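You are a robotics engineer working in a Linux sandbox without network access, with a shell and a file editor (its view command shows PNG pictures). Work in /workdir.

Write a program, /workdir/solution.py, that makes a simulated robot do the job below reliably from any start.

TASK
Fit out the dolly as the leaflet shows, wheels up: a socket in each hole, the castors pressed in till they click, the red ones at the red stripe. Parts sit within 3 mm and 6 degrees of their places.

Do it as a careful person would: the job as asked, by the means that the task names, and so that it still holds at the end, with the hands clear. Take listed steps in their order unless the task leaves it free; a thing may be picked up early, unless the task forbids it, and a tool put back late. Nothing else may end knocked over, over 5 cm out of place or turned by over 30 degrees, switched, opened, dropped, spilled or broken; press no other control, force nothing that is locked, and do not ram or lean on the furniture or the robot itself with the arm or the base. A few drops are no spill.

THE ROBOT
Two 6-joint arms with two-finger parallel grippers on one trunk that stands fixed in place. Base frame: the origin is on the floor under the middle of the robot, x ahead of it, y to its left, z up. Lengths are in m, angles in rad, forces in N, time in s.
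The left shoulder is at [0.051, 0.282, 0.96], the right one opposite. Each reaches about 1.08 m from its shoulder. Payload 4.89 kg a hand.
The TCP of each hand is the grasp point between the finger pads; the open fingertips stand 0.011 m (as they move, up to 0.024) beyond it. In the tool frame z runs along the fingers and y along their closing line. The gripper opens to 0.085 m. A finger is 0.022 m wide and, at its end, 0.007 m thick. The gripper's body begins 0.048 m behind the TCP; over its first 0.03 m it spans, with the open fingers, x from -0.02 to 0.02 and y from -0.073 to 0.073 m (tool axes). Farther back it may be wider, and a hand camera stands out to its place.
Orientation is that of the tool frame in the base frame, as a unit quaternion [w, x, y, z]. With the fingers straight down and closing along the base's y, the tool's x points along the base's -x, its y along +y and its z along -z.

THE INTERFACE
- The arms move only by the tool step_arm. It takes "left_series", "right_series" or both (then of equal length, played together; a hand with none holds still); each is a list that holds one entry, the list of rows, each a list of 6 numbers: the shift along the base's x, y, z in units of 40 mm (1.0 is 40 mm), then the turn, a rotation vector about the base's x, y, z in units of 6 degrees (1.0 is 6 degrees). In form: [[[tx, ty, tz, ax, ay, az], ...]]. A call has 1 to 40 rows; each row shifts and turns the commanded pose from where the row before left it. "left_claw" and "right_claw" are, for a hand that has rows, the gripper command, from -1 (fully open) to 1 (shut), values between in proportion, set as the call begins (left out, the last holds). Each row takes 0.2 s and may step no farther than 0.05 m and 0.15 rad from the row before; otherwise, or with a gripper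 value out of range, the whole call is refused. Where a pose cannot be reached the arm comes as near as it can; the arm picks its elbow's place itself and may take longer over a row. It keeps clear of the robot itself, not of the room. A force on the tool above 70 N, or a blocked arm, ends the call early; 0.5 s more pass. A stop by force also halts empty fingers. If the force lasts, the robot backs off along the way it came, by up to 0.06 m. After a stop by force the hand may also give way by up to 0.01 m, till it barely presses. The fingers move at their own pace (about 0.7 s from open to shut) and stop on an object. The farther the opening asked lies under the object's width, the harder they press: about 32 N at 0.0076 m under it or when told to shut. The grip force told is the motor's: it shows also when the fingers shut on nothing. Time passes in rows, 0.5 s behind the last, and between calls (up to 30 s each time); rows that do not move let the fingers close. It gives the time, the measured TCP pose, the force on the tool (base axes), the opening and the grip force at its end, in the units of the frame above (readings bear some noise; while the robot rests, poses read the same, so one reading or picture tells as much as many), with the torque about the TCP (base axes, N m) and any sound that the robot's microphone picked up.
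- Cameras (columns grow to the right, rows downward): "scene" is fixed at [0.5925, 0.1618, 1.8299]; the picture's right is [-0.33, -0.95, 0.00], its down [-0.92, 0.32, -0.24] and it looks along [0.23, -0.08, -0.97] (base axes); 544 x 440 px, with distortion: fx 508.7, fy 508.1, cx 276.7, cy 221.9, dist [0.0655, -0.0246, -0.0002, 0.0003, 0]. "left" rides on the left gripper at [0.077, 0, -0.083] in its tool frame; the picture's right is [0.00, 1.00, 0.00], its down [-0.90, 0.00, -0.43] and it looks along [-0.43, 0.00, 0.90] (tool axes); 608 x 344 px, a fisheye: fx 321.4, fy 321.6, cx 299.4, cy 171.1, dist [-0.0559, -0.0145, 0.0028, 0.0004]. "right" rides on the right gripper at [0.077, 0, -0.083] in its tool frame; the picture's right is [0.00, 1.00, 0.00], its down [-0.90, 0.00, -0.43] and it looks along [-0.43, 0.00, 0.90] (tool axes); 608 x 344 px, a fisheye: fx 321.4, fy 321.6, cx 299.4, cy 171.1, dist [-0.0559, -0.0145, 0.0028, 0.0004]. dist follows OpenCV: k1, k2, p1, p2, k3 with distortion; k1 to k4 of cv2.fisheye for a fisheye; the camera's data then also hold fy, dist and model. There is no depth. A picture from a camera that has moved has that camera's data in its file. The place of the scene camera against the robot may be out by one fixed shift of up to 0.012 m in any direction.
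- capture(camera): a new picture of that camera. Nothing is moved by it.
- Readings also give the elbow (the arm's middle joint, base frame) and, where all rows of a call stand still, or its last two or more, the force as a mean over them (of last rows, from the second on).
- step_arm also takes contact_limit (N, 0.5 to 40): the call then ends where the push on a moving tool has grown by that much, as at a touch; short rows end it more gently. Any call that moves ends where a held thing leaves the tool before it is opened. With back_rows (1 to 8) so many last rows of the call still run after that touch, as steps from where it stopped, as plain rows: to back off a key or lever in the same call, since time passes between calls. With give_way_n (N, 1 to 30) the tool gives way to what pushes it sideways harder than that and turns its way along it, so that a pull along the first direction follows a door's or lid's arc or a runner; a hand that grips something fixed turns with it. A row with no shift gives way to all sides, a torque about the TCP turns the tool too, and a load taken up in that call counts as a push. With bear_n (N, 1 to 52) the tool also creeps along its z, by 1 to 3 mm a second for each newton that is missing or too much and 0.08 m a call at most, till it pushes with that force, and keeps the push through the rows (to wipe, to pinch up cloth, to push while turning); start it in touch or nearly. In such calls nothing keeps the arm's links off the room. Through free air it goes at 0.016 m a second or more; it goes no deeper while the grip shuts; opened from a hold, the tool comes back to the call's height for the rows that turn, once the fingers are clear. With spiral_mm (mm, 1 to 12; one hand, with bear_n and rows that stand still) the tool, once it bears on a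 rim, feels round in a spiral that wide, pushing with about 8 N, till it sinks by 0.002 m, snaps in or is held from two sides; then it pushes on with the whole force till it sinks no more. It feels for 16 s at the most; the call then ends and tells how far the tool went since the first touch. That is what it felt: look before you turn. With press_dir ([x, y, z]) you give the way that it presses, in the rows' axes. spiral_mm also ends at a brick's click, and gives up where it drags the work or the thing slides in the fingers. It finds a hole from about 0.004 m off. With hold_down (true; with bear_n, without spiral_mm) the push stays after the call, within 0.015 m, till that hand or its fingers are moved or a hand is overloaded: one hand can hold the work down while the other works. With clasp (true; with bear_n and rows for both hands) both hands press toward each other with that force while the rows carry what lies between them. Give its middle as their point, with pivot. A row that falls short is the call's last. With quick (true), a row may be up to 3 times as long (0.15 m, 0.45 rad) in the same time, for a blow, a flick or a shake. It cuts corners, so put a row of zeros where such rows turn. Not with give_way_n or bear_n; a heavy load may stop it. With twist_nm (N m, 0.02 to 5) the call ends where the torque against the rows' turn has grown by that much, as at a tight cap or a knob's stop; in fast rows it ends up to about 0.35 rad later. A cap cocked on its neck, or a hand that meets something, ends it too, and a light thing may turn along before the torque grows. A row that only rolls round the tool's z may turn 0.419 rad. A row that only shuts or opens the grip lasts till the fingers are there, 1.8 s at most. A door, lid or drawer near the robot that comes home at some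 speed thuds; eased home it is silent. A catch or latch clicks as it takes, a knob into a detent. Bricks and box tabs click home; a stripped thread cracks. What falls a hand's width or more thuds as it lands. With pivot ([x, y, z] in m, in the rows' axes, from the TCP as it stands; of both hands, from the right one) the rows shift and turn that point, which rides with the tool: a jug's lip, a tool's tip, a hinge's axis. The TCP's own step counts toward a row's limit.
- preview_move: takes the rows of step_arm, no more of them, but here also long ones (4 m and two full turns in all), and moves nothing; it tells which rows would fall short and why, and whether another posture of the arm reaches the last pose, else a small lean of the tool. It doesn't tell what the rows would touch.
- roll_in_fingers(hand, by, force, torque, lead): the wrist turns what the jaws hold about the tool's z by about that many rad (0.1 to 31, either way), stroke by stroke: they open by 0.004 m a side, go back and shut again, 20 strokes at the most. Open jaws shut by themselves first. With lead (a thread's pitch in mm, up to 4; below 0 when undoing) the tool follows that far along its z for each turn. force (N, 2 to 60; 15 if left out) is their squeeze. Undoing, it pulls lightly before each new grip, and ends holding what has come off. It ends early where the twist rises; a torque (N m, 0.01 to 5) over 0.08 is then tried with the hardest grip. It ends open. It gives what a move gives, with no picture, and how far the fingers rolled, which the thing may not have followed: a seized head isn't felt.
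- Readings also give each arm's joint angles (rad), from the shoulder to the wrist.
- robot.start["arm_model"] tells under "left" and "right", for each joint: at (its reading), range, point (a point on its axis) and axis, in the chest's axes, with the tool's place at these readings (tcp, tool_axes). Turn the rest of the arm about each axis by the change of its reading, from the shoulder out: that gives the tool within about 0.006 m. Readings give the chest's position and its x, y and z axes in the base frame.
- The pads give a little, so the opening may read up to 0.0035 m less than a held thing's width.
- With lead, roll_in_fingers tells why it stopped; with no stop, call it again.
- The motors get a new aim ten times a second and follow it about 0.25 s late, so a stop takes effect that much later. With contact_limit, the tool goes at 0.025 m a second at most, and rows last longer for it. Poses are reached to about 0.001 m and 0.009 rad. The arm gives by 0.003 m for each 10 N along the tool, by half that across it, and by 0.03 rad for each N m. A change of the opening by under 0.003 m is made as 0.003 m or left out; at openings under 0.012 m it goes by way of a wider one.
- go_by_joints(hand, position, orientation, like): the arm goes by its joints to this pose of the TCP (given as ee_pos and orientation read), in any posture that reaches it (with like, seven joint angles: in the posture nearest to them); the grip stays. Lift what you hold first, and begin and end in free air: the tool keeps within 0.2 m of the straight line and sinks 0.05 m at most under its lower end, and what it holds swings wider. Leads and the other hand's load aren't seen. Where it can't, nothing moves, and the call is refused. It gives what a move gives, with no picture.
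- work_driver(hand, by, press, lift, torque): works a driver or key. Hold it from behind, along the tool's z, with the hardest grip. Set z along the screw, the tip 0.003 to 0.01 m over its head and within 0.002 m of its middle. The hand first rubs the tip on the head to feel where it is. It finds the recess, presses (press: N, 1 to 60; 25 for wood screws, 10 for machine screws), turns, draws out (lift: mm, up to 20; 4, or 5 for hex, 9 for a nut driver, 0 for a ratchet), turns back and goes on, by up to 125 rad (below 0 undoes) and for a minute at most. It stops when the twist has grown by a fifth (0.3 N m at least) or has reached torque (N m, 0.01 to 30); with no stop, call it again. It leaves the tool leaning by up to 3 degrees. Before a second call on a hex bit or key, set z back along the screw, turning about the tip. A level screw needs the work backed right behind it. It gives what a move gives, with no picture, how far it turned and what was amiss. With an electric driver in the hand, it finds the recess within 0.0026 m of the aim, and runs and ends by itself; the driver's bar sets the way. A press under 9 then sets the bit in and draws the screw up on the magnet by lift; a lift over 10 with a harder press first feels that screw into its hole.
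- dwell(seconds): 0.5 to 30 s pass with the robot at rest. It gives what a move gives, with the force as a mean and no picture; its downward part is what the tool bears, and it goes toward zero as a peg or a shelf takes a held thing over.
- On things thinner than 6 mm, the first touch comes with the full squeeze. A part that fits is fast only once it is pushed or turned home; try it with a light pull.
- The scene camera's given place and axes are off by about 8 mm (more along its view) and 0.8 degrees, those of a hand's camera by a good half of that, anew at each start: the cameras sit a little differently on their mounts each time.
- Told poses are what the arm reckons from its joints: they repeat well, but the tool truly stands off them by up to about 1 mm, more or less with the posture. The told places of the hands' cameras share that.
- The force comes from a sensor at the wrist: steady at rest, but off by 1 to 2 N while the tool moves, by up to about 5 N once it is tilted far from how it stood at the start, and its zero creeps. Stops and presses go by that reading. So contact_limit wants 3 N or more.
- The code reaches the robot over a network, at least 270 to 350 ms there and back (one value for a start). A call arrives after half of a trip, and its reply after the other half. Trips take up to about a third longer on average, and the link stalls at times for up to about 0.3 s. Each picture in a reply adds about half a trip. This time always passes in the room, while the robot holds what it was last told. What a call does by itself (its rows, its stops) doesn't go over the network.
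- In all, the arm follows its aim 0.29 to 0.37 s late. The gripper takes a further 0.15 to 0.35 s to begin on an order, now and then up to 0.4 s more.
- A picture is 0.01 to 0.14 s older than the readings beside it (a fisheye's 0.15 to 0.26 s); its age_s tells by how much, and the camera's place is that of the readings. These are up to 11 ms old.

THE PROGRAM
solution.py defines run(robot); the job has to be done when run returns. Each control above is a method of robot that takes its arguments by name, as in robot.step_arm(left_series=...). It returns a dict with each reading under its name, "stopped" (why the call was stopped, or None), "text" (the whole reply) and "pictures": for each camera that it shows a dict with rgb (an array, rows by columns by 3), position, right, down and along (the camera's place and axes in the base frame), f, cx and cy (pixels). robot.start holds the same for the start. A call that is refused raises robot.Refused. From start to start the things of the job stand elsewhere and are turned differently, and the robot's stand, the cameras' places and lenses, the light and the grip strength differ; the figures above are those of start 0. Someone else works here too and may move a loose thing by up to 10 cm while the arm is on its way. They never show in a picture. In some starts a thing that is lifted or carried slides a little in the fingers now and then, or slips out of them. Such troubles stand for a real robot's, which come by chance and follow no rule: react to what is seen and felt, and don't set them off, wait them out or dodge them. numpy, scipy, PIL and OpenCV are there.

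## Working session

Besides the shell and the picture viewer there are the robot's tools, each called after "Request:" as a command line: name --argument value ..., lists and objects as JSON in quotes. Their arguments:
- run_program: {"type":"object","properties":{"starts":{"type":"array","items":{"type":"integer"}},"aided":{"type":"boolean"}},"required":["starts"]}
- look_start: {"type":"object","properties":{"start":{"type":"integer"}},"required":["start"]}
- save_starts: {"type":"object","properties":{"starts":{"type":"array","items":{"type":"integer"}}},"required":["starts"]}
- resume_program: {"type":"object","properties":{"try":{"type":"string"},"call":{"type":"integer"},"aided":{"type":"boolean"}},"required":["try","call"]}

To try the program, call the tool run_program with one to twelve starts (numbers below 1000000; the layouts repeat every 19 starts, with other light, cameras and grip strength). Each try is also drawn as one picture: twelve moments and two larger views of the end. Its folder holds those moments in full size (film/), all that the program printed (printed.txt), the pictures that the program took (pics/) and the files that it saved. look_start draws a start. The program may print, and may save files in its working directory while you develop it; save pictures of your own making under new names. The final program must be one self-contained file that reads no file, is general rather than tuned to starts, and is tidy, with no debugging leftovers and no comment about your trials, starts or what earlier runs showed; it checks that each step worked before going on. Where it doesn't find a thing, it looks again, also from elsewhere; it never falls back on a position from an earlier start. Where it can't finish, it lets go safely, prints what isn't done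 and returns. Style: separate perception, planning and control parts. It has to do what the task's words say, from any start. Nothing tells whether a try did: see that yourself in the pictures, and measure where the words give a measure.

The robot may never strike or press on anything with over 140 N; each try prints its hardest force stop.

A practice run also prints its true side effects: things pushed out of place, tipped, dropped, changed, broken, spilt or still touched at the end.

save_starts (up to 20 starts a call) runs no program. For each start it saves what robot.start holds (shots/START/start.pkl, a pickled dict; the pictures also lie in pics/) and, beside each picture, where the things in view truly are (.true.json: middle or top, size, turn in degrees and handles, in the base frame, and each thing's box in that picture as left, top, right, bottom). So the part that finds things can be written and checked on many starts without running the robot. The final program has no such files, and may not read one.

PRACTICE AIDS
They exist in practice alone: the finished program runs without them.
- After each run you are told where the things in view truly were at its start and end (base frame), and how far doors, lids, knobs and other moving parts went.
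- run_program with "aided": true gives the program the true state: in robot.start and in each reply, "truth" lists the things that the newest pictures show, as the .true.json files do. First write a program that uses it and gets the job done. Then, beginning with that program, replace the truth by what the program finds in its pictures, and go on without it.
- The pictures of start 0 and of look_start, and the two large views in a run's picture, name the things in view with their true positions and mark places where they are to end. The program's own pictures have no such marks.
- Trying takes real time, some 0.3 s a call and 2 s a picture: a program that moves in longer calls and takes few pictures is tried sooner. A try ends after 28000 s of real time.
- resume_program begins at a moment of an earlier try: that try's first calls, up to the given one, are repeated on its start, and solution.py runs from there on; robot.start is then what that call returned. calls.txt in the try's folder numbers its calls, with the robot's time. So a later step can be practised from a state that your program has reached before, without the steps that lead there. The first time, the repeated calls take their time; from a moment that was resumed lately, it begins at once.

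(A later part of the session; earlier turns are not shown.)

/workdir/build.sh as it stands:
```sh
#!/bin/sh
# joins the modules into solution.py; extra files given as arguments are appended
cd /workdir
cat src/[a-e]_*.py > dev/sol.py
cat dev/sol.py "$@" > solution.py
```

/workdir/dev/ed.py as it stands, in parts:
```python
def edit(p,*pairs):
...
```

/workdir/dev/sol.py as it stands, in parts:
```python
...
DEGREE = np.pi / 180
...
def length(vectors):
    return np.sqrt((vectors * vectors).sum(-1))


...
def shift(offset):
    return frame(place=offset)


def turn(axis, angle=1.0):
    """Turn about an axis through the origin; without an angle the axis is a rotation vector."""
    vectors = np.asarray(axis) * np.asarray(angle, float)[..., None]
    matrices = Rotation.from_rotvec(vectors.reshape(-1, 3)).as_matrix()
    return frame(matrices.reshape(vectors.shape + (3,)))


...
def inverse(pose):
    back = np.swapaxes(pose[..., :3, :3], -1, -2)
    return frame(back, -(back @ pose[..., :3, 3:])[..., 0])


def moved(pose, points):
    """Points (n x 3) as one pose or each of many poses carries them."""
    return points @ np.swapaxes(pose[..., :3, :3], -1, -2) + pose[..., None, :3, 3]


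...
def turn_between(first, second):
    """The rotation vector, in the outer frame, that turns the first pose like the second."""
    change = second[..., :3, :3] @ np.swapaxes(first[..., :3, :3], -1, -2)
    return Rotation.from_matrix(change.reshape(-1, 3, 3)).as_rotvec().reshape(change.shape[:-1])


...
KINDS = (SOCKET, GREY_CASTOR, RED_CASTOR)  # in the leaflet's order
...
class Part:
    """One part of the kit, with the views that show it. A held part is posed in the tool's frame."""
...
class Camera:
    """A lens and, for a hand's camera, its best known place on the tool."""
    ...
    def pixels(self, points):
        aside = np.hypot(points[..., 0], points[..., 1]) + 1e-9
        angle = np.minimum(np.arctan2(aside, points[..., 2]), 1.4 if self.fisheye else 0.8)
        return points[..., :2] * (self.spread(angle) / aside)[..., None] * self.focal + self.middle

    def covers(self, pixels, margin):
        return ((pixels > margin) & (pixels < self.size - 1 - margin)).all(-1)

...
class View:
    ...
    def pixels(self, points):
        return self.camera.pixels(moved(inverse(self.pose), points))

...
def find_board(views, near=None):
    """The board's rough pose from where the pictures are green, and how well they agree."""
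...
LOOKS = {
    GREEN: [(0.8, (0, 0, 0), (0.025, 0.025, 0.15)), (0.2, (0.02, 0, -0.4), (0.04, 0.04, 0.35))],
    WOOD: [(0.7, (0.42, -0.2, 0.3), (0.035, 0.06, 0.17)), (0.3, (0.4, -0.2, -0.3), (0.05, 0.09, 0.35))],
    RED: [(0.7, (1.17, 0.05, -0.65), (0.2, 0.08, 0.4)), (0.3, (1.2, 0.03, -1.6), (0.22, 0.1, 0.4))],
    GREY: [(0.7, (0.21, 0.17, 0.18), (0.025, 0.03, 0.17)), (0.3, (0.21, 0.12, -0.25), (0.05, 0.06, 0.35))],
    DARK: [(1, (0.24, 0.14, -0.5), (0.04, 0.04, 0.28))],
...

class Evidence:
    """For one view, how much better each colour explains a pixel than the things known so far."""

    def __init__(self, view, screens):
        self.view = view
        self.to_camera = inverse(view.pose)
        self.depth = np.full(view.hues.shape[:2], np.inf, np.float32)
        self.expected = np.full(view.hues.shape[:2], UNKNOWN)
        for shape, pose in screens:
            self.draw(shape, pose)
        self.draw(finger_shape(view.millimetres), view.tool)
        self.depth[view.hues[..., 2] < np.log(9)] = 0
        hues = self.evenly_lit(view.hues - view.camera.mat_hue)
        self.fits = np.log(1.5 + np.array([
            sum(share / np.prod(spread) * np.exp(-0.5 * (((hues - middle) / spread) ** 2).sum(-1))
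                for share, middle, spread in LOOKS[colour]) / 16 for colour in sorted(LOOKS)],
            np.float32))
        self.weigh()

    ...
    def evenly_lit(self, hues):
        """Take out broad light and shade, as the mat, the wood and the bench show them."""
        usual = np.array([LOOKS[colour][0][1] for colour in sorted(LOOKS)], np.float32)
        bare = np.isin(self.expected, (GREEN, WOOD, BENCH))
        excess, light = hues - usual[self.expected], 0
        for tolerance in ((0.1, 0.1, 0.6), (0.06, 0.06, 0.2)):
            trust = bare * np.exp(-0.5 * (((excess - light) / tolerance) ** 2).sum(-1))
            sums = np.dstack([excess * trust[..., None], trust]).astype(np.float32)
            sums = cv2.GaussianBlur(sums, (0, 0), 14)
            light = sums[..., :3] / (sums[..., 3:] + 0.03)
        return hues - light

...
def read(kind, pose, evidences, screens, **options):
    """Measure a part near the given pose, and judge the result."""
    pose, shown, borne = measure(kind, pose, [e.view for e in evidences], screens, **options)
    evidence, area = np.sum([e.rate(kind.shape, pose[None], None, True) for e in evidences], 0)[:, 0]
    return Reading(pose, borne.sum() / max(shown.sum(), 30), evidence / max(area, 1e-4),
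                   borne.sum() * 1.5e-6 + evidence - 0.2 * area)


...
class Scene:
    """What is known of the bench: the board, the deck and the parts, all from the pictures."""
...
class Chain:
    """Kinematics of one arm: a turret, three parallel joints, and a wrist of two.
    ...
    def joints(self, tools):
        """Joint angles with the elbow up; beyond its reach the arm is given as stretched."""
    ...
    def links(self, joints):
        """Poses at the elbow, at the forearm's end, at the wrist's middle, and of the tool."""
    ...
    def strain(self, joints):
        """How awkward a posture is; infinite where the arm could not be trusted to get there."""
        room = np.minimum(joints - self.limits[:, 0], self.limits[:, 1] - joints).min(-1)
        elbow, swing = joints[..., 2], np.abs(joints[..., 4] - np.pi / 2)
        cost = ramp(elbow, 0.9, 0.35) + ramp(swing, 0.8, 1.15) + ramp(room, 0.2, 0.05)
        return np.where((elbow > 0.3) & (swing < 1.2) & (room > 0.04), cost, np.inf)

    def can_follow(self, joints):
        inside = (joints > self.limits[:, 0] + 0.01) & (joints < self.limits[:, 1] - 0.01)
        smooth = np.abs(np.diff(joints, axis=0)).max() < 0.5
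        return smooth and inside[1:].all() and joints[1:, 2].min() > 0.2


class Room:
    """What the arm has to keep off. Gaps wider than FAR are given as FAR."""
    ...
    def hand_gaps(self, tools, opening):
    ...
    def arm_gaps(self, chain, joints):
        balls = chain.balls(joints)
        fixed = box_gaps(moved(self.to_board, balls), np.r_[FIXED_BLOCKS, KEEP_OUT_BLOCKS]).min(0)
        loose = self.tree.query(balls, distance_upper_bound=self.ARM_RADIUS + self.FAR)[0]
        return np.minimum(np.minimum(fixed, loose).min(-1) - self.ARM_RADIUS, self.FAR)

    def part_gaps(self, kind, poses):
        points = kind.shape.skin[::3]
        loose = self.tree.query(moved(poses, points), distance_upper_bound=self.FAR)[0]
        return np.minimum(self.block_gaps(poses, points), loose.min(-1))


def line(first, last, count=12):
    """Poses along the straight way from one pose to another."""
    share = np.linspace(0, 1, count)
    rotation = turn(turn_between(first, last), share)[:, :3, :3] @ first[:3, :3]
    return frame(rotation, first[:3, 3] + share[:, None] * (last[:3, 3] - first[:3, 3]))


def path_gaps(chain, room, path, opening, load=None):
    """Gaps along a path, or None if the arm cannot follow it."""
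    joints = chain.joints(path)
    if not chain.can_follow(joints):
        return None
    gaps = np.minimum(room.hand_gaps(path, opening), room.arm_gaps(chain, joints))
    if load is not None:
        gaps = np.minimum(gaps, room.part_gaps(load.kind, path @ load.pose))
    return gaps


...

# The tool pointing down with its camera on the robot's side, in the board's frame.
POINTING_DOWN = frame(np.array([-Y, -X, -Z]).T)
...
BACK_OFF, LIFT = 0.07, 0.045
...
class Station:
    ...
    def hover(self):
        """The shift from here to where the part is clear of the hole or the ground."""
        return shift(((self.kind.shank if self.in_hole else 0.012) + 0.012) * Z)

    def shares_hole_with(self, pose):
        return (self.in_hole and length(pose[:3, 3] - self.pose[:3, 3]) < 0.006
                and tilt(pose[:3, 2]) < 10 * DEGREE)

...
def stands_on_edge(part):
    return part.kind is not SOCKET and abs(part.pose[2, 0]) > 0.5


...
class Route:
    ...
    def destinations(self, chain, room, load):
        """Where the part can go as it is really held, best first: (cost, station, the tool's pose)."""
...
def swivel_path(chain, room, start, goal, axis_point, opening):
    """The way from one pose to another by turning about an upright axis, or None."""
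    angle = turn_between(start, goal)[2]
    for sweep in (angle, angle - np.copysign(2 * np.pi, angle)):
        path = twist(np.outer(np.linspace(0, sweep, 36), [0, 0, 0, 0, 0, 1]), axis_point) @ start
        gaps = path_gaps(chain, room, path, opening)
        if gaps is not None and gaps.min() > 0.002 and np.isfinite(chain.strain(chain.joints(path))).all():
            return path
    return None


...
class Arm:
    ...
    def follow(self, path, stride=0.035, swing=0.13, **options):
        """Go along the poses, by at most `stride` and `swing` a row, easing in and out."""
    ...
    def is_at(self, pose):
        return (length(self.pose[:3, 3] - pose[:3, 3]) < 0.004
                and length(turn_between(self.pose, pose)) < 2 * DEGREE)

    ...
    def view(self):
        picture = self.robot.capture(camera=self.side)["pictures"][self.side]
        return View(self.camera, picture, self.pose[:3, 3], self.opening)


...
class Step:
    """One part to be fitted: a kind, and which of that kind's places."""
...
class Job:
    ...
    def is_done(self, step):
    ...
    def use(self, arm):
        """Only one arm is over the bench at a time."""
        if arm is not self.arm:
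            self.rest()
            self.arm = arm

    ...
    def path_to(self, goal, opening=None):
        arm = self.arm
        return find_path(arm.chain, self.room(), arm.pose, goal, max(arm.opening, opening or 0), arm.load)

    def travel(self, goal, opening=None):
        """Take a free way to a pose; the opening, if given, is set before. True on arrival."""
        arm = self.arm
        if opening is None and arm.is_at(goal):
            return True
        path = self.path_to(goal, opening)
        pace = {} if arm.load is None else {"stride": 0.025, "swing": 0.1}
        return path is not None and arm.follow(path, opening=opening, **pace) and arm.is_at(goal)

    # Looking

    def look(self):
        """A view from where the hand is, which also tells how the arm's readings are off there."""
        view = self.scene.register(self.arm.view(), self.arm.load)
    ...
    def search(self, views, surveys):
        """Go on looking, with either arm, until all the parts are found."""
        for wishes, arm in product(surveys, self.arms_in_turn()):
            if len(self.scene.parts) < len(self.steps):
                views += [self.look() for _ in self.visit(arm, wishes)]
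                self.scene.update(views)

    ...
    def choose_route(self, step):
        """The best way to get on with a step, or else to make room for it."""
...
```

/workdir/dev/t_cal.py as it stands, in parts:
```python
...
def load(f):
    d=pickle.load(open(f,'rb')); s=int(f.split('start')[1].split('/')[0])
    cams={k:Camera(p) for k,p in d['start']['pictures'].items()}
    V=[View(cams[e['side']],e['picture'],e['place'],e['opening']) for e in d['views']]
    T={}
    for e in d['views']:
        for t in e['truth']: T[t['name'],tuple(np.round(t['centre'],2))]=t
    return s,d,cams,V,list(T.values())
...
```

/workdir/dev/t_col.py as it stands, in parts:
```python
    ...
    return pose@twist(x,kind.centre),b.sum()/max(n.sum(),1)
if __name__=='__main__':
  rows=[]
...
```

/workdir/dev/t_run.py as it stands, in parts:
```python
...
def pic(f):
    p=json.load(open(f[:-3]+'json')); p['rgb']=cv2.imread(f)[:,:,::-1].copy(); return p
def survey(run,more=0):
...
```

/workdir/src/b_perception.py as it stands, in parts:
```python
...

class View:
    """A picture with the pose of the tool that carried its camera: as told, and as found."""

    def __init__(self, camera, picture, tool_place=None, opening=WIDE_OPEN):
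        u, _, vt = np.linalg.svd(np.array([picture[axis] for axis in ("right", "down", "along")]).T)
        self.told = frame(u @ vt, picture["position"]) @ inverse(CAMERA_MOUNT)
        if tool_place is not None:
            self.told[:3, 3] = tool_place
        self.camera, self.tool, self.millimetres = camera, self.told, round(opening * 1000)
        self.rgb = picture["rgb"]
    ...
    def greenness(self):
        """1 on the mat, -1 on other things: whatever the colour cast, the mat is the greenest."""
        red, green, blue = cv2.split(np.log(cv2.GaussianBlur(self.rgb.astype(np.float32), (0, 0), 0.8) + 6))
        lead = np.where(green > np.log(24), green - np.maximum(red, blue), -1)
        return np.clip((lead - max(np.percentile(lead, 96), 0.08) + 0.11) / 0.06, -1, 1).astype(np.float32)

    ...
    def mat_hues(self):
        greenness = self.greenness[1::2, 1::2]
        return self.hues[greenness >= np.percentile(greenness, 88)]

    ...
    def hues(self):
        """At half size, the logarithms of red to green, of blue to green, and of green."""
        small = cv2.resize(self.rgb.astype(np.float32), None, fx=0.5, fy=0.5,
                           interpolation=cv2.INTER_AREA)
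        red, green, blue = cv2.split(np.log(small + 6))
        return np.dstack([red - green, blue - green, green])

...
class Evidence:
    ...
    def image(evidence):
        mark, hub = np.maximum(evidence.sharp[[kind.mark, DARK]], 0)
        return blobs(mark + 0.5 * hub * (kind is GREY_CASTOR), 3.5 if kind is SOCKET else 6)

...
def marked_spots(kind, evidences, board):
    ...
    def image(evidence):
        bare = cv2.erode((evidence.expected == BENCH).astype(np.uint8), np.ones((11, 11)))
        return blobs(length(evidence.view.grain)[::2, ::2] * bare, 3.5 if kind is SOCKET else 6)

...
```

```bash
cd /workdir && python3 - <<'E'
import sys
sys.path.insert(0,'dev'); from ed import edit
edit('src/b_perception.py',
 ('''        small = cv2.resize(self.rgb.astype(np.float32), None, fx=0.5, fy=0.5,
                           interpolation=cv2.INTER_AREA)
        red, green, blue = cv2.split(np.log(small + 6))
''','''        red, green, blue = cv2.split(np.log(halved(self.rgb) + 6))
'''),
 ('''class View:
''','''def halved(image):
    size = (image.shape[1] // 2, image.shape[0] // 2)
    return cv2.resize(image.astype(np.float32), size, interpolation=cv2.INTER_AREA)


class View:
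'''),
 ('greenness = self.greenness[1::2, 1::2]','greenness = halved(self.greenness)'),
 ('length(evidence.view.grain)[::2, ::2] * bare','halved(length(evidence.view.grain)) * bare'))
E
./build.sh dev/hook.py; cd dev; time python3 t_cast.py 0.11 026 024
```

```text
211 m.54 e15/6/1 (-.29 -.12 4.5 q.74) (-.13 -.10 4.8 q.77) n8 min .54/.53 rej 0
212 m.60 e8/2/1 (-.27 -.18 4.5 q.76) (-.24 -.22 4.7 q.77) n8 min .57/.53 rej 0
213 m.58 e4/3/1 (-.11 -.12 4.7 q.74) (-.27 -.13 4.5 q.77) n8 min .67/.53 rej 0
214 m.59 e7/3/1 (-.29 -.13 4.7 q.75) (-.32 -.18 4.4 q.77) n8 min .59/.46 rej 0
215 m.59 e14/6/1 (-.26 -.24 4.4 q.68) (-.23 -.19 4.5 q.69) n8 min .65/.53 rej 0
216 m.60 e13/4/1 (-.25 -.27 4.5 q.65) (-.30 -.13 4.5 q.72) n8 min .61/.49 rej 0
217 m.55 e5/2/1 (-.24 -.33 4.7 q.75) (-.04 -.33 4.8 q.67) n8 min .59/.36 rej 0
218 m.45 e10/3/1 (-.27 -.24 4.7 q.75) (-.05 -.18 4.8 q.65) n8 min .59/.41 rej 0
219 m.58 e12/11/1 (-.10 -.23 4.4 q.73) (-.27 -.10 4.5 q.72) n8 min .57/.47 rej 0
220 m.43 e20/5/1 (-.03 -.16 4.8 q.80) (-.03 -.25 4.9 q.70) n8 min .61/.24 rej 0
221 m.59 e11/4/0 (-.26 -.26 4.7 q.69) (-.31 -.22 4.9 q.79) n8 min .55/.57 rej 0
222 m.47 e6/5/1 (-.26 -.16 4.5 q.78) (-.33 -.17 4.4 q.79) n8 min .52/.46 rej 0
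140 m.52 e13/5/1 (-.24 -.22 4.2 q.61) (-.24 -.30 4.5 q.72) n8 min .57/.49 rej 0
141 m.57 e11/5/1 (-.32 -.10 4.3 q.66) (-.11 -.21 4.6 q.70) n8 min .60/.34 rej 0
142 m.59 e7/7/1 (-.13 -.12 4.6 q.66) (-.09 -.15 4.7 q.77) n8 min .58/.44 rej 0
143 m.46 e11/4/1 (-.08 -.18 4.3 q.72) (-.26 -.18 4.4 q.76) n8 min .56/.43 rej 0
144 m.52 e15/2/1 (-.28 -.22 4.6 q.71) (-.28 -.29 4.7 q.73) n8 min .59/.29 rej 0
145 m.61 e12/7/1 (-.28 -.21 4.8 q.79) (-.08 -.20 4.7 q.79) n8 min .57/.46 rej 0
146 m.60 e10/5/1 (-.33 -.12 4.5 q.61) (-.16 -.16 4.6 q.78) n8 min .63/.50 rej 0
147 m.64 e10/4/0 (-.09 -.10 4.4 q.76) (-.12 -.06 4.7 q.75) n8 min .66/.49 rej 0
148 m.58 e7/0/1 (-.04 -.21 5.0 q.79) (-.28 -.35 5.1 q.73) n6 min .59/.42 rej 8
149 m.58 e10/6/1 (-.31 -.20 4.7 q.78) (-.09 -.17 4.5 q.65) n8 min .57/.35 rej 0
150 m.41 e8/4/1 (-.02 -.17 4.5 q.75) (.03 -.32 4.5 q.72) n8 min .52/.54 rej 0
151 m.57 e10/4/1 (-.23 -.25 4.8 q.78) (-.25 -.29 4.9 q.76) n8 min .59/.55 rej 0
real	4m43.030s
user	9m18.840s
sys	0m1.487s
```

```bash
cd /workdir && python3 - <<'E'
import sys
sys.path.insert(0,'dev'); from ed import edit
edit('src/b_perception.py',
 ('''    def covers(self, pixels, margin):''','''    def rendering(self, hue):
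        """How a hue, given beside the mat's, comes out in pictures whose highlights are cut off."""
        red, blue, green = hue + self.mat_hue
        red, green, blue = np.minimum([red + green, green, blue + green], np.log(258))
        return (np.array([red - green, blue - green, green]) - self.mat_hue).astype(np.float32)

    def covers(self, pixels, margin):'''),
 ('''        self.fits = np.log(1.5 + np.array([
            sum(share / np.prod(spread) * np.exp(-0.5 * (((hues - middle) / spread) ** 2).sum(-1))
                for share, middle, spread in LOOKS[colour]) / 16 for colour in sorted(LOOKS)],
            np.float32))
''','''        self.fits = np.log(1.5 + np.array([
            sum(share / np.prod(spread) * bell((hues - view.camera.rendering(middle)) / spread)
                for share, middle, spread in LOOKS[colour]) / 16 for colour in sorted(LOOKS)], np.float32))
'''),
 ('''usual = np.array([LOOKS[colour][0][1] for colour in sorted(LOOKS)], np.float32)''','''usual = np.array([self.view.camera.rendering(LOOKS[colour][0][1]) for colour in sorted(LOOKS)])'''),
 ('''trust = bare * np.exp(-0.5 * (((excess - light) / tolerance) ** 2).sum(-1))''','''trust = bare * bell((excess - light) / tolerance)'''),
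 ('''class Evidence:
''','''def bell(deviations):
    return np.exp(-0.5 * (deviations ** 2).sum(-1))


class Evidence:
'''))
E
./build.sh dev/hook.py; awk 'length>110' dev/sol.py; cd dev; python3 t_cast.py 0.11 026_start148 020_start98 026_start151 024_start221;  python3 t_cast.py 0 026_start148 020_start98 026_start151 024_start221; python3 t_cast.py 0.14 026_start148 020_start98 026_start151 024_start221
```

```text
98 m.63 e7/1/1 (-.10 -.18 4.5 q.76) (-.07 -.22 4.9 q.67) n8 min .57/.51 rej 0
221 m.59 e11/4/0 (-.26 -.26 4.7 q.69) (-.31 -.22 4.9 q.79) n8 min .52/.57 rej 0
148 m.58 e7/1/1 (-.04 -.21 5.0 q.79) (-.28 -.35 5.1 q.73) n8 min .59/.35 rej 1
151 m.57 e9/4/1 (-.23 -.25 4.8 q.78) (-.25 -.29 4.9 q.76) n8 min .59/.55 rej 0
98 m.64 e7/1/1 (-.20 -.22 4.6 q.76) (-.17 -.23 4.8 q.67) n8 min .54/.51 rej 0
221 m.60 e10/4/0 (-.16 -.23 4.8 q.69) (-.20 -.17 4.9 q.79) n8 min .48/.54 rej 0
148 m.60 e8/1/1 (-.14 -.28 4.9 q.79) (-.17 -.27 5.1 q.74) n8 min .56/.43 rej 0
151 m.57 e9/4/1 (-.13 -.26 4.7 q.78) (-.15 -.22 4.9 q.76) n8 min .59/.55 rej 0
98 m.63 e8/1/1 (-.07 -.13 4.7 q.77) (-.30 -.22 4.8 q.67) n8 min .60/.51 rej 0
221 m.57 e11/2/0 (-.04 -.24 4.7 q.69) (-.33 -.25 4.8 q.79) n8 min .55/.53 rej 0
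148 m.51 e8/1/1 (-.28 -.32 5.0 q.79) (-.04 -.17 4.9 q.73) n8 min .59/.42 rej 0
151 m.57 e10/4/1 (-.26 -.27 4.7 q.78) (-.28 -.34 4.8 q.75) n8 min .59/.55 rej 0
```

```bash
cd /workdir && grep -n "DROP\|Looking\|Search\| take " runs/026_start140/log.txt | tail -9 | cut -c1-130;  grep -n "DROP\|Looking\|Search\| take " runs/026_start142/log.txt | tail -22 | cut -c1-130; grep -n "DROP\|Looking\|Search\| take " runs/026_start143/log.txt | tail -9 | cut -c1-130; cat dev/t_leaf.py; python3 -c "
import cv2,numpy as np,glob
ims=[]
for s in (140,142):
    fs=sorted(glob.glob('runs/026_start%d/pics/*_right.png'%s))[-11:]
    ims+=[cv2.imread(fs[i]) for i in (1,4,8,9)]
cv2.imwrite('v/a.png',np.vstack([np.hstack(ims[i:i+2]) for i in (0,2,4,6)]))"
```

```text
110:Looking again: the red castor has left the fingers.
115:#198 t540 take red castor [305. 113.  15.] right cost 2.3 w50 lean 30
120:DROP red castor [180.  67. 155.]
121:Looking again: the red castor has left the fingers.
126:#217 t599 take red castor [361. -17.  23.] right cost 3.6 w50 lean 74
138:#235 t653 take red castor [119.  73.  78.] left cost 0.1 w50 lean 21
147:Searching the whole bench: a red castor cannot be brought to its place.
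153:Searching the whole bench: a red castor cannot be brought to its place.
159:Searching the whole bench: a red castor cannot be brought to its place.
89:#153 t426 take grey castor [-297.  -50.   70.] left cost 0.0 w50 lean 15
102:#178 t484 take red castor [418. -37.  15.] right cost 2.2 w50 lean 31
107:DROP red castor [379. -21. 153.]
108:Looking again: the red castor has left the fingers.
129:#206 t578 take red castor [431.  31.  15.] right cost 0.6 w50 lean 48
134:DROP red castor [225.  48. 149.]
135:Looking again: the red castor has left the fingers.
140:#224 t632 take red castor [371. 108.  16.] right cost 3.5 w50 lean 5
143:Looking again: the red castor is not where it was.
147:#234 t675 take red castor [375. 107.  15.] right cost 3.9 w50 lean 15
159:#250 t729 take red castor [299. -43.  70.] right cost 0.0 w50 lean 15
172:#275 t788 take red castor [313.  93.  25.] right cost 7.7 w71 lean 17
175:Looking again: the red castor is not where it was.
178:#284 t816 take red castor [334.  89.  25.] right cost 7.6 w65 lean 11
182:Looking again: the red castor has left the fingers.
186:#300 t868 take red castor [189.  73.  25.] right cost 0.5 w50 lean 38
190:Looking again: the red castor has left the fingers.
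194:#315 t910 take red castor [208.  75.  25.] right cost 0.8 w50 lean 33
200:Looking again: the red castor has left the fingers.
204:Searching the whole bench: a red castor cannot be brought to its place.
221:Searching the whole bench: a red castor is not to be seen.
238:Searching the whole bench: a red castor is not to be seen.
118:Looking again: the red castor has left the fingers.
164:#257 t800 take red castor [358.  32.  16.] right cost 8.1 w72 lean 30
167:DROP red castor [116.   0.  96.]
168:Looking again: the red castor has left the fingers.
230:#323 t1055 take red castor [ 99. -11.  43.] right cost 2.7 w50 lean 46
242:#339 t1099 take red castor [310. -63.  70.] right cost 0.5 w50 lean 33
255:Searching the whole bench: a red castor is not to be seen.
268:Searching the whole bench: a red castor is not to be seen.
282:Searching the whole bench: a red castor is not to be seen.
from t_cal import *
ims=[]
for s in (0,1,6,9,12,15,17,4,10):
    d=pickle.load(open('/workdir/shots/%d/start.pkl'%s,'rb')); p=d['pictures']['scene']; v=View(Camera(p),p)
    B=frame(turn(Z,-np.pi/2)[:3,:3],(*DECKS[s],0.752))
    im=cv2.resize(v.rgb[:,:,::-1],None,fx=1.2,fy=1.2)
    for y,z,col in ((0.19,-0.012,(255,255,0)),(0.25,-0.012,(255,0,0))):
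        for x in np.arange(-0.3,0.31,0.05):
            u=v.pixels(spot(B,np.array([x,y,z]))[None])[0]*1.2; cv2.circle(im,tuple(u.round().astype(int)),3 if abs(abs(x)-0.2)<0.01 else 1,col,-1)
    ims.append(im[:400,:600])
sheet(ims,'/workdir/v/a.png',3,1)
```

View /workdir/v/a.png

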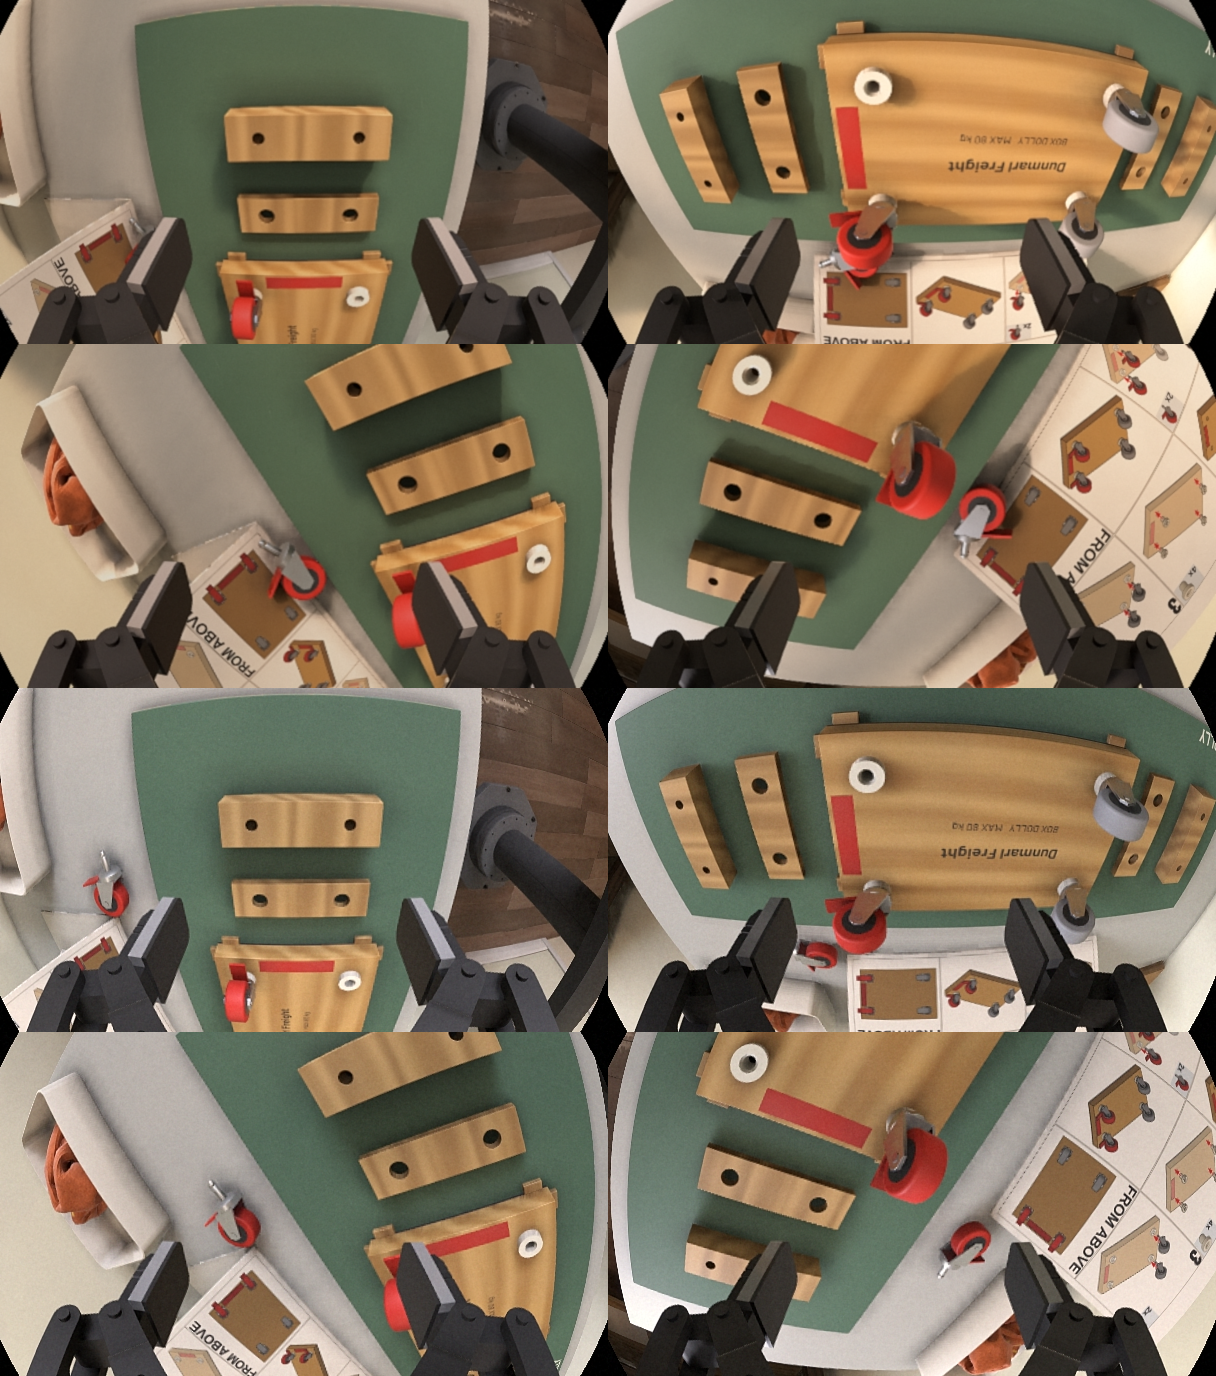

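```bash
cd /workdir && python3 - <<'E'
import glob,re,pickle,numpy as np
for d in sorted(glob.glob('runs/01[789]_*')+glob.glob('runs/02[0-5]_*')):
    try: L=open(d+'/log.txt').read().splitlines(); B=pickle.load(open(d+'/shots.pkl','rb'))['board']
    except Exception: continue
    take=None
    for i,l in enumerate(L):
        if ' take ' in l: take=l
        if 'left the tool' in l:
            p=np.array([float(x) for x in re.search(r'\[([^\]]*)\]',l).group(1).split()]); q=(np.linalg.inv(B)@np.r_[p,1])[:3]*1000
            name='socket' if 'socket' in take else take.split()[3]+' castor'
            found=next((m for m in L[i+1:i+40] if m.strip().startswith((name,'bare '+name)) and 'rests' in m),'')
            f=re.search(r'\[([^\]]*)\]',found); f=np.array([float(x) for x in f.group(1).split()])*1000 if f else q*np.nan
            print(d[5:].replace('_start',' '),name[:4],take.split('[')[1].split(']')[0].split(),take.split()[-5:-2:2],re.search(r'row \d+',l).group(0),q.round(),'->',f[:2].round(),'%.0f'%np.hypot(*(f-q)[:2]))
E
grep -n -A12 "DROP red" runs/026_start143/log.txt | cut -c1-120 | head -16; sed -n 100,118p runs/026_start143/log.txt | cut -c1-130
```

```text
018 111 red  ['332.', '41.', '63.'] ['cost', 'w50'] row 13 [331.  40. 115.] -> [nan nan] nan
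019 113 red  ['326.', '-110.', '15.'] ['cost', 'w50'] row 7 [ 325. -106.   57.] -> [nan nan] nan
019 113 red  ['326.', '-110.', '15.'] ['cost', 'w50'] row 4 [ 322. -103.   68.] -> [nan nan] nan
020 200 grey ['-297.', '40.', '70.'] ['cost', 'w50'] row 8 [-168.   55.  146.] -> [-276.  -48.] 149
020 201 sock ['-175.', '24.', '26.'] ['cost', 'w28'] row 3 [-172.   28.  114.] -> [-172.   24.] 4
020 202 grey ['-297.', '40.', '70.'] ['cost', 'w50'] row 13 [-298.   40.  121.] -> [-252.   24.] 48
020 202 grey ['-241.', '33.', '25.'] ['cost', 'w50'] row 8 [-251.   29.   70.] -> [-252.   24.] 5
020 203 grey ['-377.', '-97.', '15.'] ['cost', 'w50'] row 18 [-212.  -80.  156.] -> [-172.  -32.] 63
020 204 grey ['-251.', '-57.', '25.'] ['cost', 'w32'] row 7 [-129.  -48.  112.] -> [-172.  -64.] 46
020 205 red  ['227.', '-94.', '18.'] ['cost', 'w50'] row 14 [173. -31. 155.] -> [212. -48.] 43
020 208 sock ['283.', '92.', '26.'] ['cost', 'w28'] row 6 [189.  74. 114.] -> [236.  88.] 49
020 209 red  ['391.', '-36.', '16.'] ['cost', 'w50'] row 25 [207. -70. 156.] -> [204. -64.] 7
020 210 red  ['379.', '-90.', '16.'] ['cost', 'w50'] row 7 [329. -69. 155.] -> [ 324. -128.] 59
020 210 red  ['378.', '44.', '15.'] ['cost', 'w50'] row 12 [376.  44.  78.] -> [372.  64.] 20
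023 131 grey ['-264.', '-98.', '16.'] ['cost', 'w50'] row 40 [-482.   35.   46.] -> [-300.   40.] 182
024 212 red  ['362.', '-14.', '16.'] ['cost', 'w50'] row 10 [279. -34. 127.] -> [292.   0.] 37
024 216 sock ['-215.', '40.', '26.'] ['cost', 'w28'] row 7 [-188.   47.  112.] -> [-204.   48.] 16
024 217 sock ['-215.', '40.', '26.'] ['cost', 'w28'] row 9 [-199.   44.  112.] -> [-204.   48.] 6
024 217 red  ['19.', '-23.', '43.'] ['cost', 'w50'] row 25 [ 95. -82. 125.] -> [100. -64.] 18
024 219 red  ['310.', '-63.', '70.'] ['cost', 'w50'] row 14 [170.  27. 149.] -> [220. -24.] 72
025 231 sock ['252.', '31.', '26.'] ['cost', 'w28'] row 9 [247.  31.  82.] -> [252.  32.] 5
025 231 red  ['324.', '130.', '16.'] ['cost', 'w50'] row 21 [221.  86. 156.] -> [228. 136.] 51
115:DROP red castor [ 388. -131.  152.]
116-    #200 r [ 0.7787 -0.2831  0.9038] F [1.4, -0.3, -0.6] w 0.0705 None ['heard: thud, thud, thud']
117-    #201 r [ 0.7787 -0.2831  0.9038] F [1.4, -0.4, -0.5] w 0.0 None ['heard: thud']
118-Looking again: the red castor has left the fingers.
119-    still red castor 0.7 0.74
120-    still socket 0.7 0.86
121-    still red castor 0.2 0.74
122-    still grey castor 1.1 0.66
123-    still socket 0.4 0.83
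124-    still socket 0.4 0.82
125-    red castor [0.196 0.264 0.048] 0.25 0.03 rests
126-    red castor [0.196 0.232 0.056] 0.21 0.04 rests
127-    red castor [0.196 0.208 0.072] 0.17 0.01 rests
--
167:DROP red castor [116.   0.  96.]
168-Looking again: the red castor has left the fingers.
         err [ 1.3  0.  -0.6] yaw -1 tilt 1/0 reg [ 0.3 -0.  -0.5]
#169 t483 take grey castor [-119.  -58.   79.] left cost 0.0 w50 lean 1
    still grey castor 1.7 0.72
         err [ 0.3 -0.  -0.4] yaw -1 tilt 1/0 reg [ 0.5 -0.8  0.2]
    held 0.6 0.63
         err [ 0.1  0.2 -0.7] yaw -0 tilt 1/0 | before err [ 0.4  0.5 -0.7] yaw -0 tilt 1/0
    #181 l [0.8396 0.1944 0.8354] F [-1.2, -2.4, 19.2] w 0.0497 None ['heard: snap']
    leave pressed [-108.  -66.   37.] lean 0 F [-1.  -0.3  4.3]
    still grey castor 0.8 0.69
         err [ 0.3 -0.4 -1.1] yaw -0 tilt 0/0 reg [ 0.  -0.2 -0.2]
#190 t548 take red castor [ 388. -145.   16.] right cost 2.6 w50 lean 46
    still red castor 1.2 0.74
         err [-0.2 -0.3 -0. ] yaw -0 tilt 91/91 reg [-0.1 -0.6  0.2]
    held 1.0 0.67
         err [-0.4 -0.4 -0.3] yaw 0 tilt 91/91 | before err [-0.2 -0.7 -0.8] yaw -0 tilt 90/91
DROP red castor [ 388. -131.  152.]
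    #200 r [ 0.7787 -0.2831  0.9038] F [1.4, -0.3, -0.6] w 0.0705 None ['heard: thud, thud, thud']
    #201 r [ 0.7787 -0.2831  0.9038] F [1.4, -0.4, -0.5] w 0.0 None ['heard: thud']
Looking again: the red castor has left the fingers.
```

```bash
cd /workdir/dev && cat t_plan2.py; cat > t_leaf2.py <<'E'
from t_run import *
ims=[]
xs,ys=np.meshgrid(np.arange(-0.42,0.5,0.0023),np.arange(0.42,0.13,-0.0023))
for s in range(211,230):
    d=glob.glob('/workdir/runs/02[45]_start%d'%s)[0]; p=pic(d+'/pics/000_scene.png'); v=View(Camera(p),p)
    B=pickle.load(open(d+'/shots.pkl','rb'))['board']; B=find_board([v],B)[0]
    u=v.pixels(moved(B,np.c_[xs.ravel(),ys.ravel(),np.full(xs.size,-0.012)])).reshape(*xs.shape,2).astype(np.float32)
    im=cv2.remap(v.rgb[:,:,::-1].copy(),u,None,cv2.INTER_CUBIC)
    for x in np.arange(-0.3,0.31,0.05):
        for y in (0.19,0.25): cv2.circle(im,(int((x+0.42)/0.0023),int((0.42-y)/0.0023)),2 if abs(abs(x)-0.2)<0.01 else 1,(255,0,0),-1)
    cv2.putText(im,str(s%19),(2,12),0,0.45,(0,0,255),1); ims.append(im)
ims+=[im*0]*2
cv2.imwrite('/workdir/v/a.png',np.vstack([np.hstack(ims[i:i+3]) for i in range(0,21,3)]))
E
python3 t_leaf2.py
```

```text
# plans a whole job offline with the Job's own choose_route
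from t_col import *
K={k.name:k for k in KINDS}
class A: pass
for f in sorted(glob.glob('/workdir/runs/*/survey.pkl')):
    s,d,cams,V,T=load(f); c=pickle.load(open(f.replace('survey','cal'),'rb'))
    if sys.argv[1:] and str(s) not in sys.argv[1:]: continue
    J=Job.__new__(Job); J.scene=S=Scene(c['B'],c['D']); S.parts=[Part(K[n],p) for n,p in c['parts']]
    J.arms=[A(),A()]
    for a,h in zip(J.arms,('left','right')): a.chain=Chain(d['start'],h)
    J.steps=[Step(k,i) for k in KINDS for i in range(k.count)]; J.shunned=[]; out=[]; t=time.time()
    for _ in range(30):
        step=next((x for x in J.steps if not J.is_done(x)),None)
        if step is None: break
        try: r=J.choose_route(step)
        except Impasse as e: out.append(str(e)); break
        room=J.room(r.part); ch=J.arms[r.arm].chain; goal=r.goals[0]; kind=r.part.kind
        opts=r.destinations(ch,room,Part(kind,inverse(r.grasp))); _,st,tool=opts[0]; sw=''
        if goal.pressed and goal.shares_hole_with(r.part.pose):
            o=next((o for o in opts if goal.shares_hole_with(o[1].pose) and (o[1] is goal or o[0]<opts[0][0]+0.8) and swivel_path(ch,room,r.part.pose@r.grasp,o[2],goal.pose[:3,3],r.width) is not None),None)
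            if o: _,st,tool=o
            else: out.append('LIFT')
        out.append('%s%s c%.1f w%d l%d>%d%s'%(kind.name[0],'LR'[r.arm],r.cost,r.width*1000,tilt(-(r.part.pose@r.grasp)[:3,2])/DEGREE,tilt(-tool[:3,2])/DEGREE,'' if st.pressed else '~' if not st.in_hole else '*'))
        r.part.pose=st.pose; step.clicked=st.pressed
        if not st.in_hole and stands_on_edge(r.part):
            r.part.pose=min((st.pose@turn(Z,a*DEGREE) for a in (-45,45)),key=lambda p:abs(p[2,0])); r.part.pose[2,3]=st.pose[2,3]+ (moved(st.pose,kind.shape.skin)[:,2].min()-moved(r.part.pose,kind.shape.skin)[:,2].min())
    print(s%19,'%.0fs'%(time.time()-t),'|'.join(out[4:]).replace(' w50',''))
```

View /workdir/v/a.png

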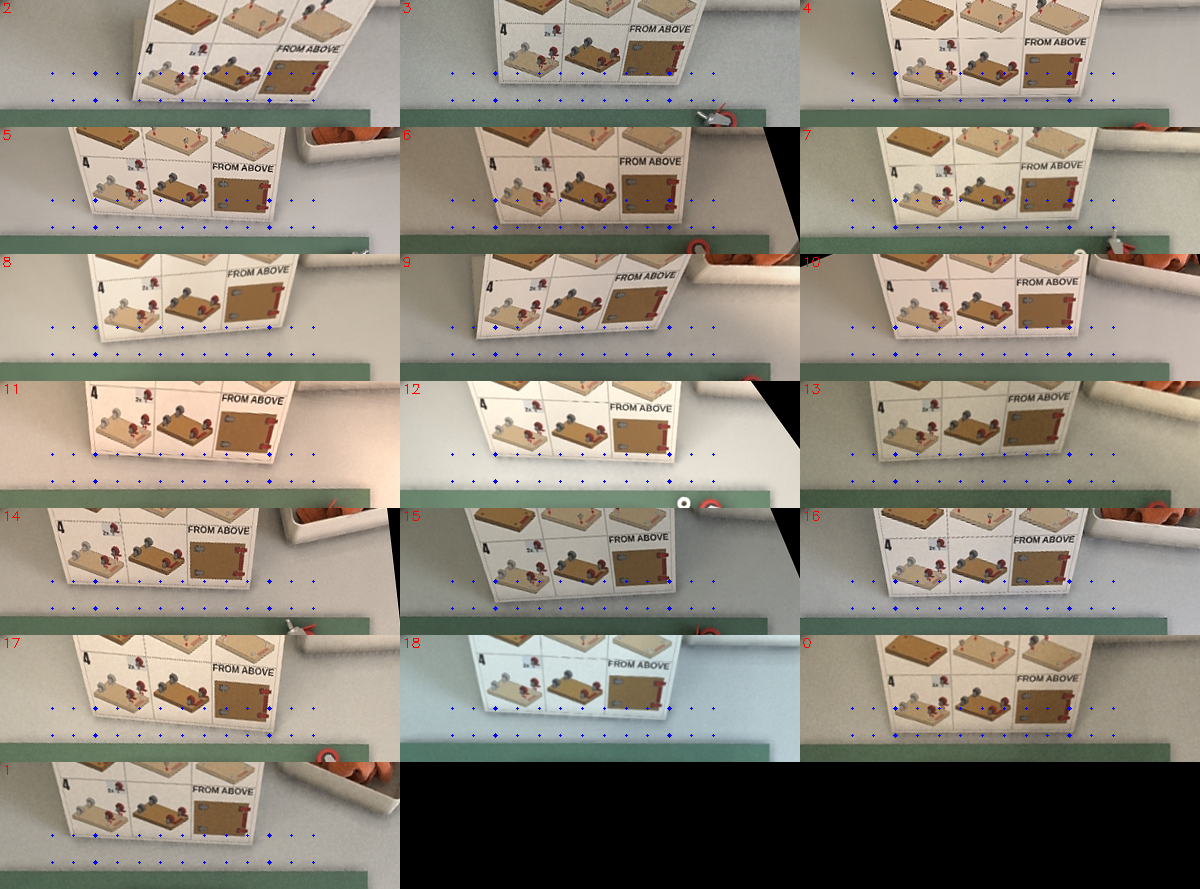

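```bash
cd /workdir && python3 - <<'E'
import sys
sys.path.insert(0,'dev'); from ed import edit
edit('src/c_planning.py',
 (('def path_gaps(chain, room, path, opening, load=None):','# The tool pointing down with its camera'),
'''def pose_gaps(chain, room, tools, opening, load=None):
    gaps = np.minimum(room.hand_gaps(tools, opening), room.arm_gaps(chain, chain.joints(tools)))
    return gaps if load is None else np.minimum(gaps, room.part_gaps(load.kind, tools @ load.pose))


def leeway(chain, room, path, opening, load):
    """The least gap along a path, not counting that its ends may be tight; 0 if the arm cannot follow."""
    if not chain.can_follow(chain.joints(path)):
        return 0
    gaps = pose_gaps(chain, room, path, opening, load)
    from_ends = np.minimum(length(path[:, :3, 3] - path[0, :3, 3]) + Room.FAR - gaps[0],
                           length(path[:, :3, 3] - path[-1, :3, 3]) + Room.FAR - gaps[-1])
    return (gaps + np.maximum(Room.FAR - gaps[[0, -1]].min() - from_ends / 3, 0)).min()


def find_path(chain, room, start, goal, opening, load=None):
    """The lowest roomy way between two poses: up, across as the joints would turn, and down."""
    best, best_gap = None, 0.002
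    for rise, straight in product((0, 0.025, 0.05, 0.08, 0.12, 0.17), (True, False)):
        ends = np.array([start, goal])
        ends[:, 2, 3] = np.maximum(ends[:, 2, 3], ends[:, 2, 3].min() + rise)
        across = chain.links(np.linspace(*chain.joints(ends), 48))[3]
        if straight:
            across[:, :3, :3] = np.concatenate([ends[:1], across[1:-1], ends[1:]])[:, :3, :3]
            across[:, :3, 3] = np.linspace(*ends[:, :3, 3], len(across))
        path = np.concatenate([line(start, ends[0], 4), across, line(ends[1], goal, 4)])
        gap = leeway(chain, room, path, opening, load)
        if gap > best_gap:
            best, best_gap = path, gap
        if gap > 0.9 * Room.FAR:
            break
    return best


CARRYING_GAP = 0.014


def low_path(chain, room, path, opening, load):
    """The path sunk toward what lies under it, so that a part that slips has not far to fall."""
    heights = path[:, 2, 3]
    lowest, sinking = heights.copy(), np.ones(len(path), bool)
    for sink in np.arange(0.006, np.ptp(heights), 0.006):
        sinking &= heights - sink > heights[[0, -1]].min()
        sinking &= pose_gaps(chain, room, shift(-sink * Z) @ path, opening, load) > CARRYING_GAP
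        lowest[sinking] = heights[sinking] - sink
    steps = length(np.diff(path[:, :2, 3], axis=0)) + 0.1 * length(turn_between(path[:-1], path[1:]))
    way = np.r_[0, np.cumsum(steps)]
    sloped = (lowest - np.maximum(np.abs(way[:, None] - way) - 0.015, 0)).max(1)
    low = shift(np.outer(np.minimum(sloped - heights, 0), Z)) @ path
    return low if leeway(chain, room, low, opening, load) > 0.8 * CARRYING_GAP else path


'''),
 ('''        gaps = path_gaps(chain, room, path, opening)
        if gaps is not None and gaps.min() > 0.002 and np.isfinite(chain.strain(chain.joints(path))).all():
            return path
''','''        joints = chain.joints(path)
        if (chain.can_follow(joints) and np.isfinite(chain.strain(joints)).all()
                and pose_gaps(chain, room, path, opening).min() > 0.002):
            return path
'''))
edit('src/e_job.py',
 ('''        path = self.path_to(goal, opening)
        pace = {} if arm.load is None else {"stride": 0.025, "swing": 0.1}
        return path is not None and arm.follow(path, opening=opening, **pace) and arm.is_at(goal)
''','''        path = self.path_to(goal, opening)
        if path is None:
            return False
        if arm.load is None:
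            return arm.follow(path, opening=opening) and arm.is_at(goal)
        path = low_path(arm.chain, self.room(), path, arm.opening, arm.load)
        return arm.follow(path, stride=0.02, swing=0.1) and arm.is_at(goal)
'''))
E
grep -n "path_gaps" src/*.py; ./build.sh dev/hook.py; awk 'length>110' dev/sol.py
cat > dev/t_carry.py <<'E'
# heights of the planned carries, before and after sinking
from t_col import *
K={k.name:k for k in KINDS}
class A: pass
import matplotlib; matplotlib.use('Agg')
E
python3 -c "import matplotlib" ; cat > dev/t_carry.py <<'E'
# heights of the planned carries, before and after sinking
from t_col import *
from multiprocessing import Pool
K={k.name:k for k in KINDS}
class A: pass
def one(f):
    s,d,cams,V,T=load(f); c=pickle.load(open(f.replace('survey','cal'),'rb'))
    J=Job.__new__(Job); J.scene=S=Scene(c['B'],c['D']); S.parts=[Part(K[n],p) for n,p in c['parts']]
    J.arms=[A(),A()]
    for a,h in zip(J.arms,('left','right')): a.chain=Chain(d['start'],h)
    J.steps=[Step(k,i) for k in KINDS for i in range(k.count)]; J.shunned=[]; out=[]
    for _ in range(30):
        step=next((x for x in J.steps if not J.is_done(x)),None)
        if step is None: break
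        try: r=J.choose_route(step)
        except Impasse as e: break
        room=J.room(r.part); ch=J.arms[r.arm].chain; goal=r.goals[0]; kind=r.part.kind; L=Part(kind,inverse(r.grasp))
        opts=r.destinations(ch,room,L); _,st,tool=opts[0]; o=None
        if r.in_socket:
            o=next((o for o in opts if goal.shares_hole_with(o[1].pose) and (o[1] is goal or o[0]<opts[0][0]+0.8) and swivel_path(ch,room,r.part.pose@r.grasp,o[2],goal.pose[:3,3],r.width) is not None),None)
            if o: _,st,tool=o
        if not o: out.append((kind.name,ch,room,shift(LIFT*Z)@r.part.pose@r.grasp,st.hover@tool,r.width,L.pose,S.board))
        r.part.pose=st.pose; step.clicked=st.pressed
        if not st.in_hole and stands_on_edge(r.part):
            r.part.pose=min((st.pose@turn(Z,a*DEGREE) for a in (-45,45)),key=lambda p:abs(p[2,0])); r.part.pose[2,3]=st.pose[2,3]+ (moved(st.pose,kind.shape.skin)[:,2].min()-moved(r.part.pose,kind.shape.skin)[:,2].min())
    return out
if __name__=='__main__':
    if not os.path.exists('carries.pkl'):
        with Pool(2) as P: pickle.dump(sum(P.map(one,sorted(glob.glob('/workdir/runs/*/survey.pkl'))),[]),open('carries.pkl','wb'))
    R={}; t=time.time(); fell=0
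    for name,ch,room,a,b,w,pose,B in pickle.load(open('carries.pkl','rb')):
        L=Part(K[name],pose); p=find_path(ch,room,a,b,w,L); q=low_path(ch,room,p,w,L); fell+=q is p; row=[]
        for path in (p,q):
            e=np.maximum(length(np.diff(path[:,:3,3],axis=0))/0.025,length(turn_between(path[:-1],path[1:]))/0.1); z=(path[1:,2,3]+path[:-1,2,3])/2-B[2,3]
            row+=[(e*z).sum()/e.sum()*1000,z.max()*1000,e.sum()]
        R.setdefault(name,[]).append(row)
    for n in R: print(n,len(R[n]),np.mean(R[n],0).round())
    print('unchanged',fell,time.time()-t)
E
cd dev; sed -i '2a import os' t_carry.py; time python3 t_carry.py
```

```text
socket 44 [111. 112.  17.  91.  94.  16.]
grey castor 29 [133. 135.  25. 104. 121.  23.]
red castor 28 [139. 143.  28. 102. 126.  25.]
unchanged 0 7.7606282234191895Traceback (most recent call last):
  File "<string>", line 1, in <module>
    import matplotlib
ModuleNotFoundError: No module named 'matplotlib'

real	4m10.341s
user	7m58.887s
sys	0m7.591s
```

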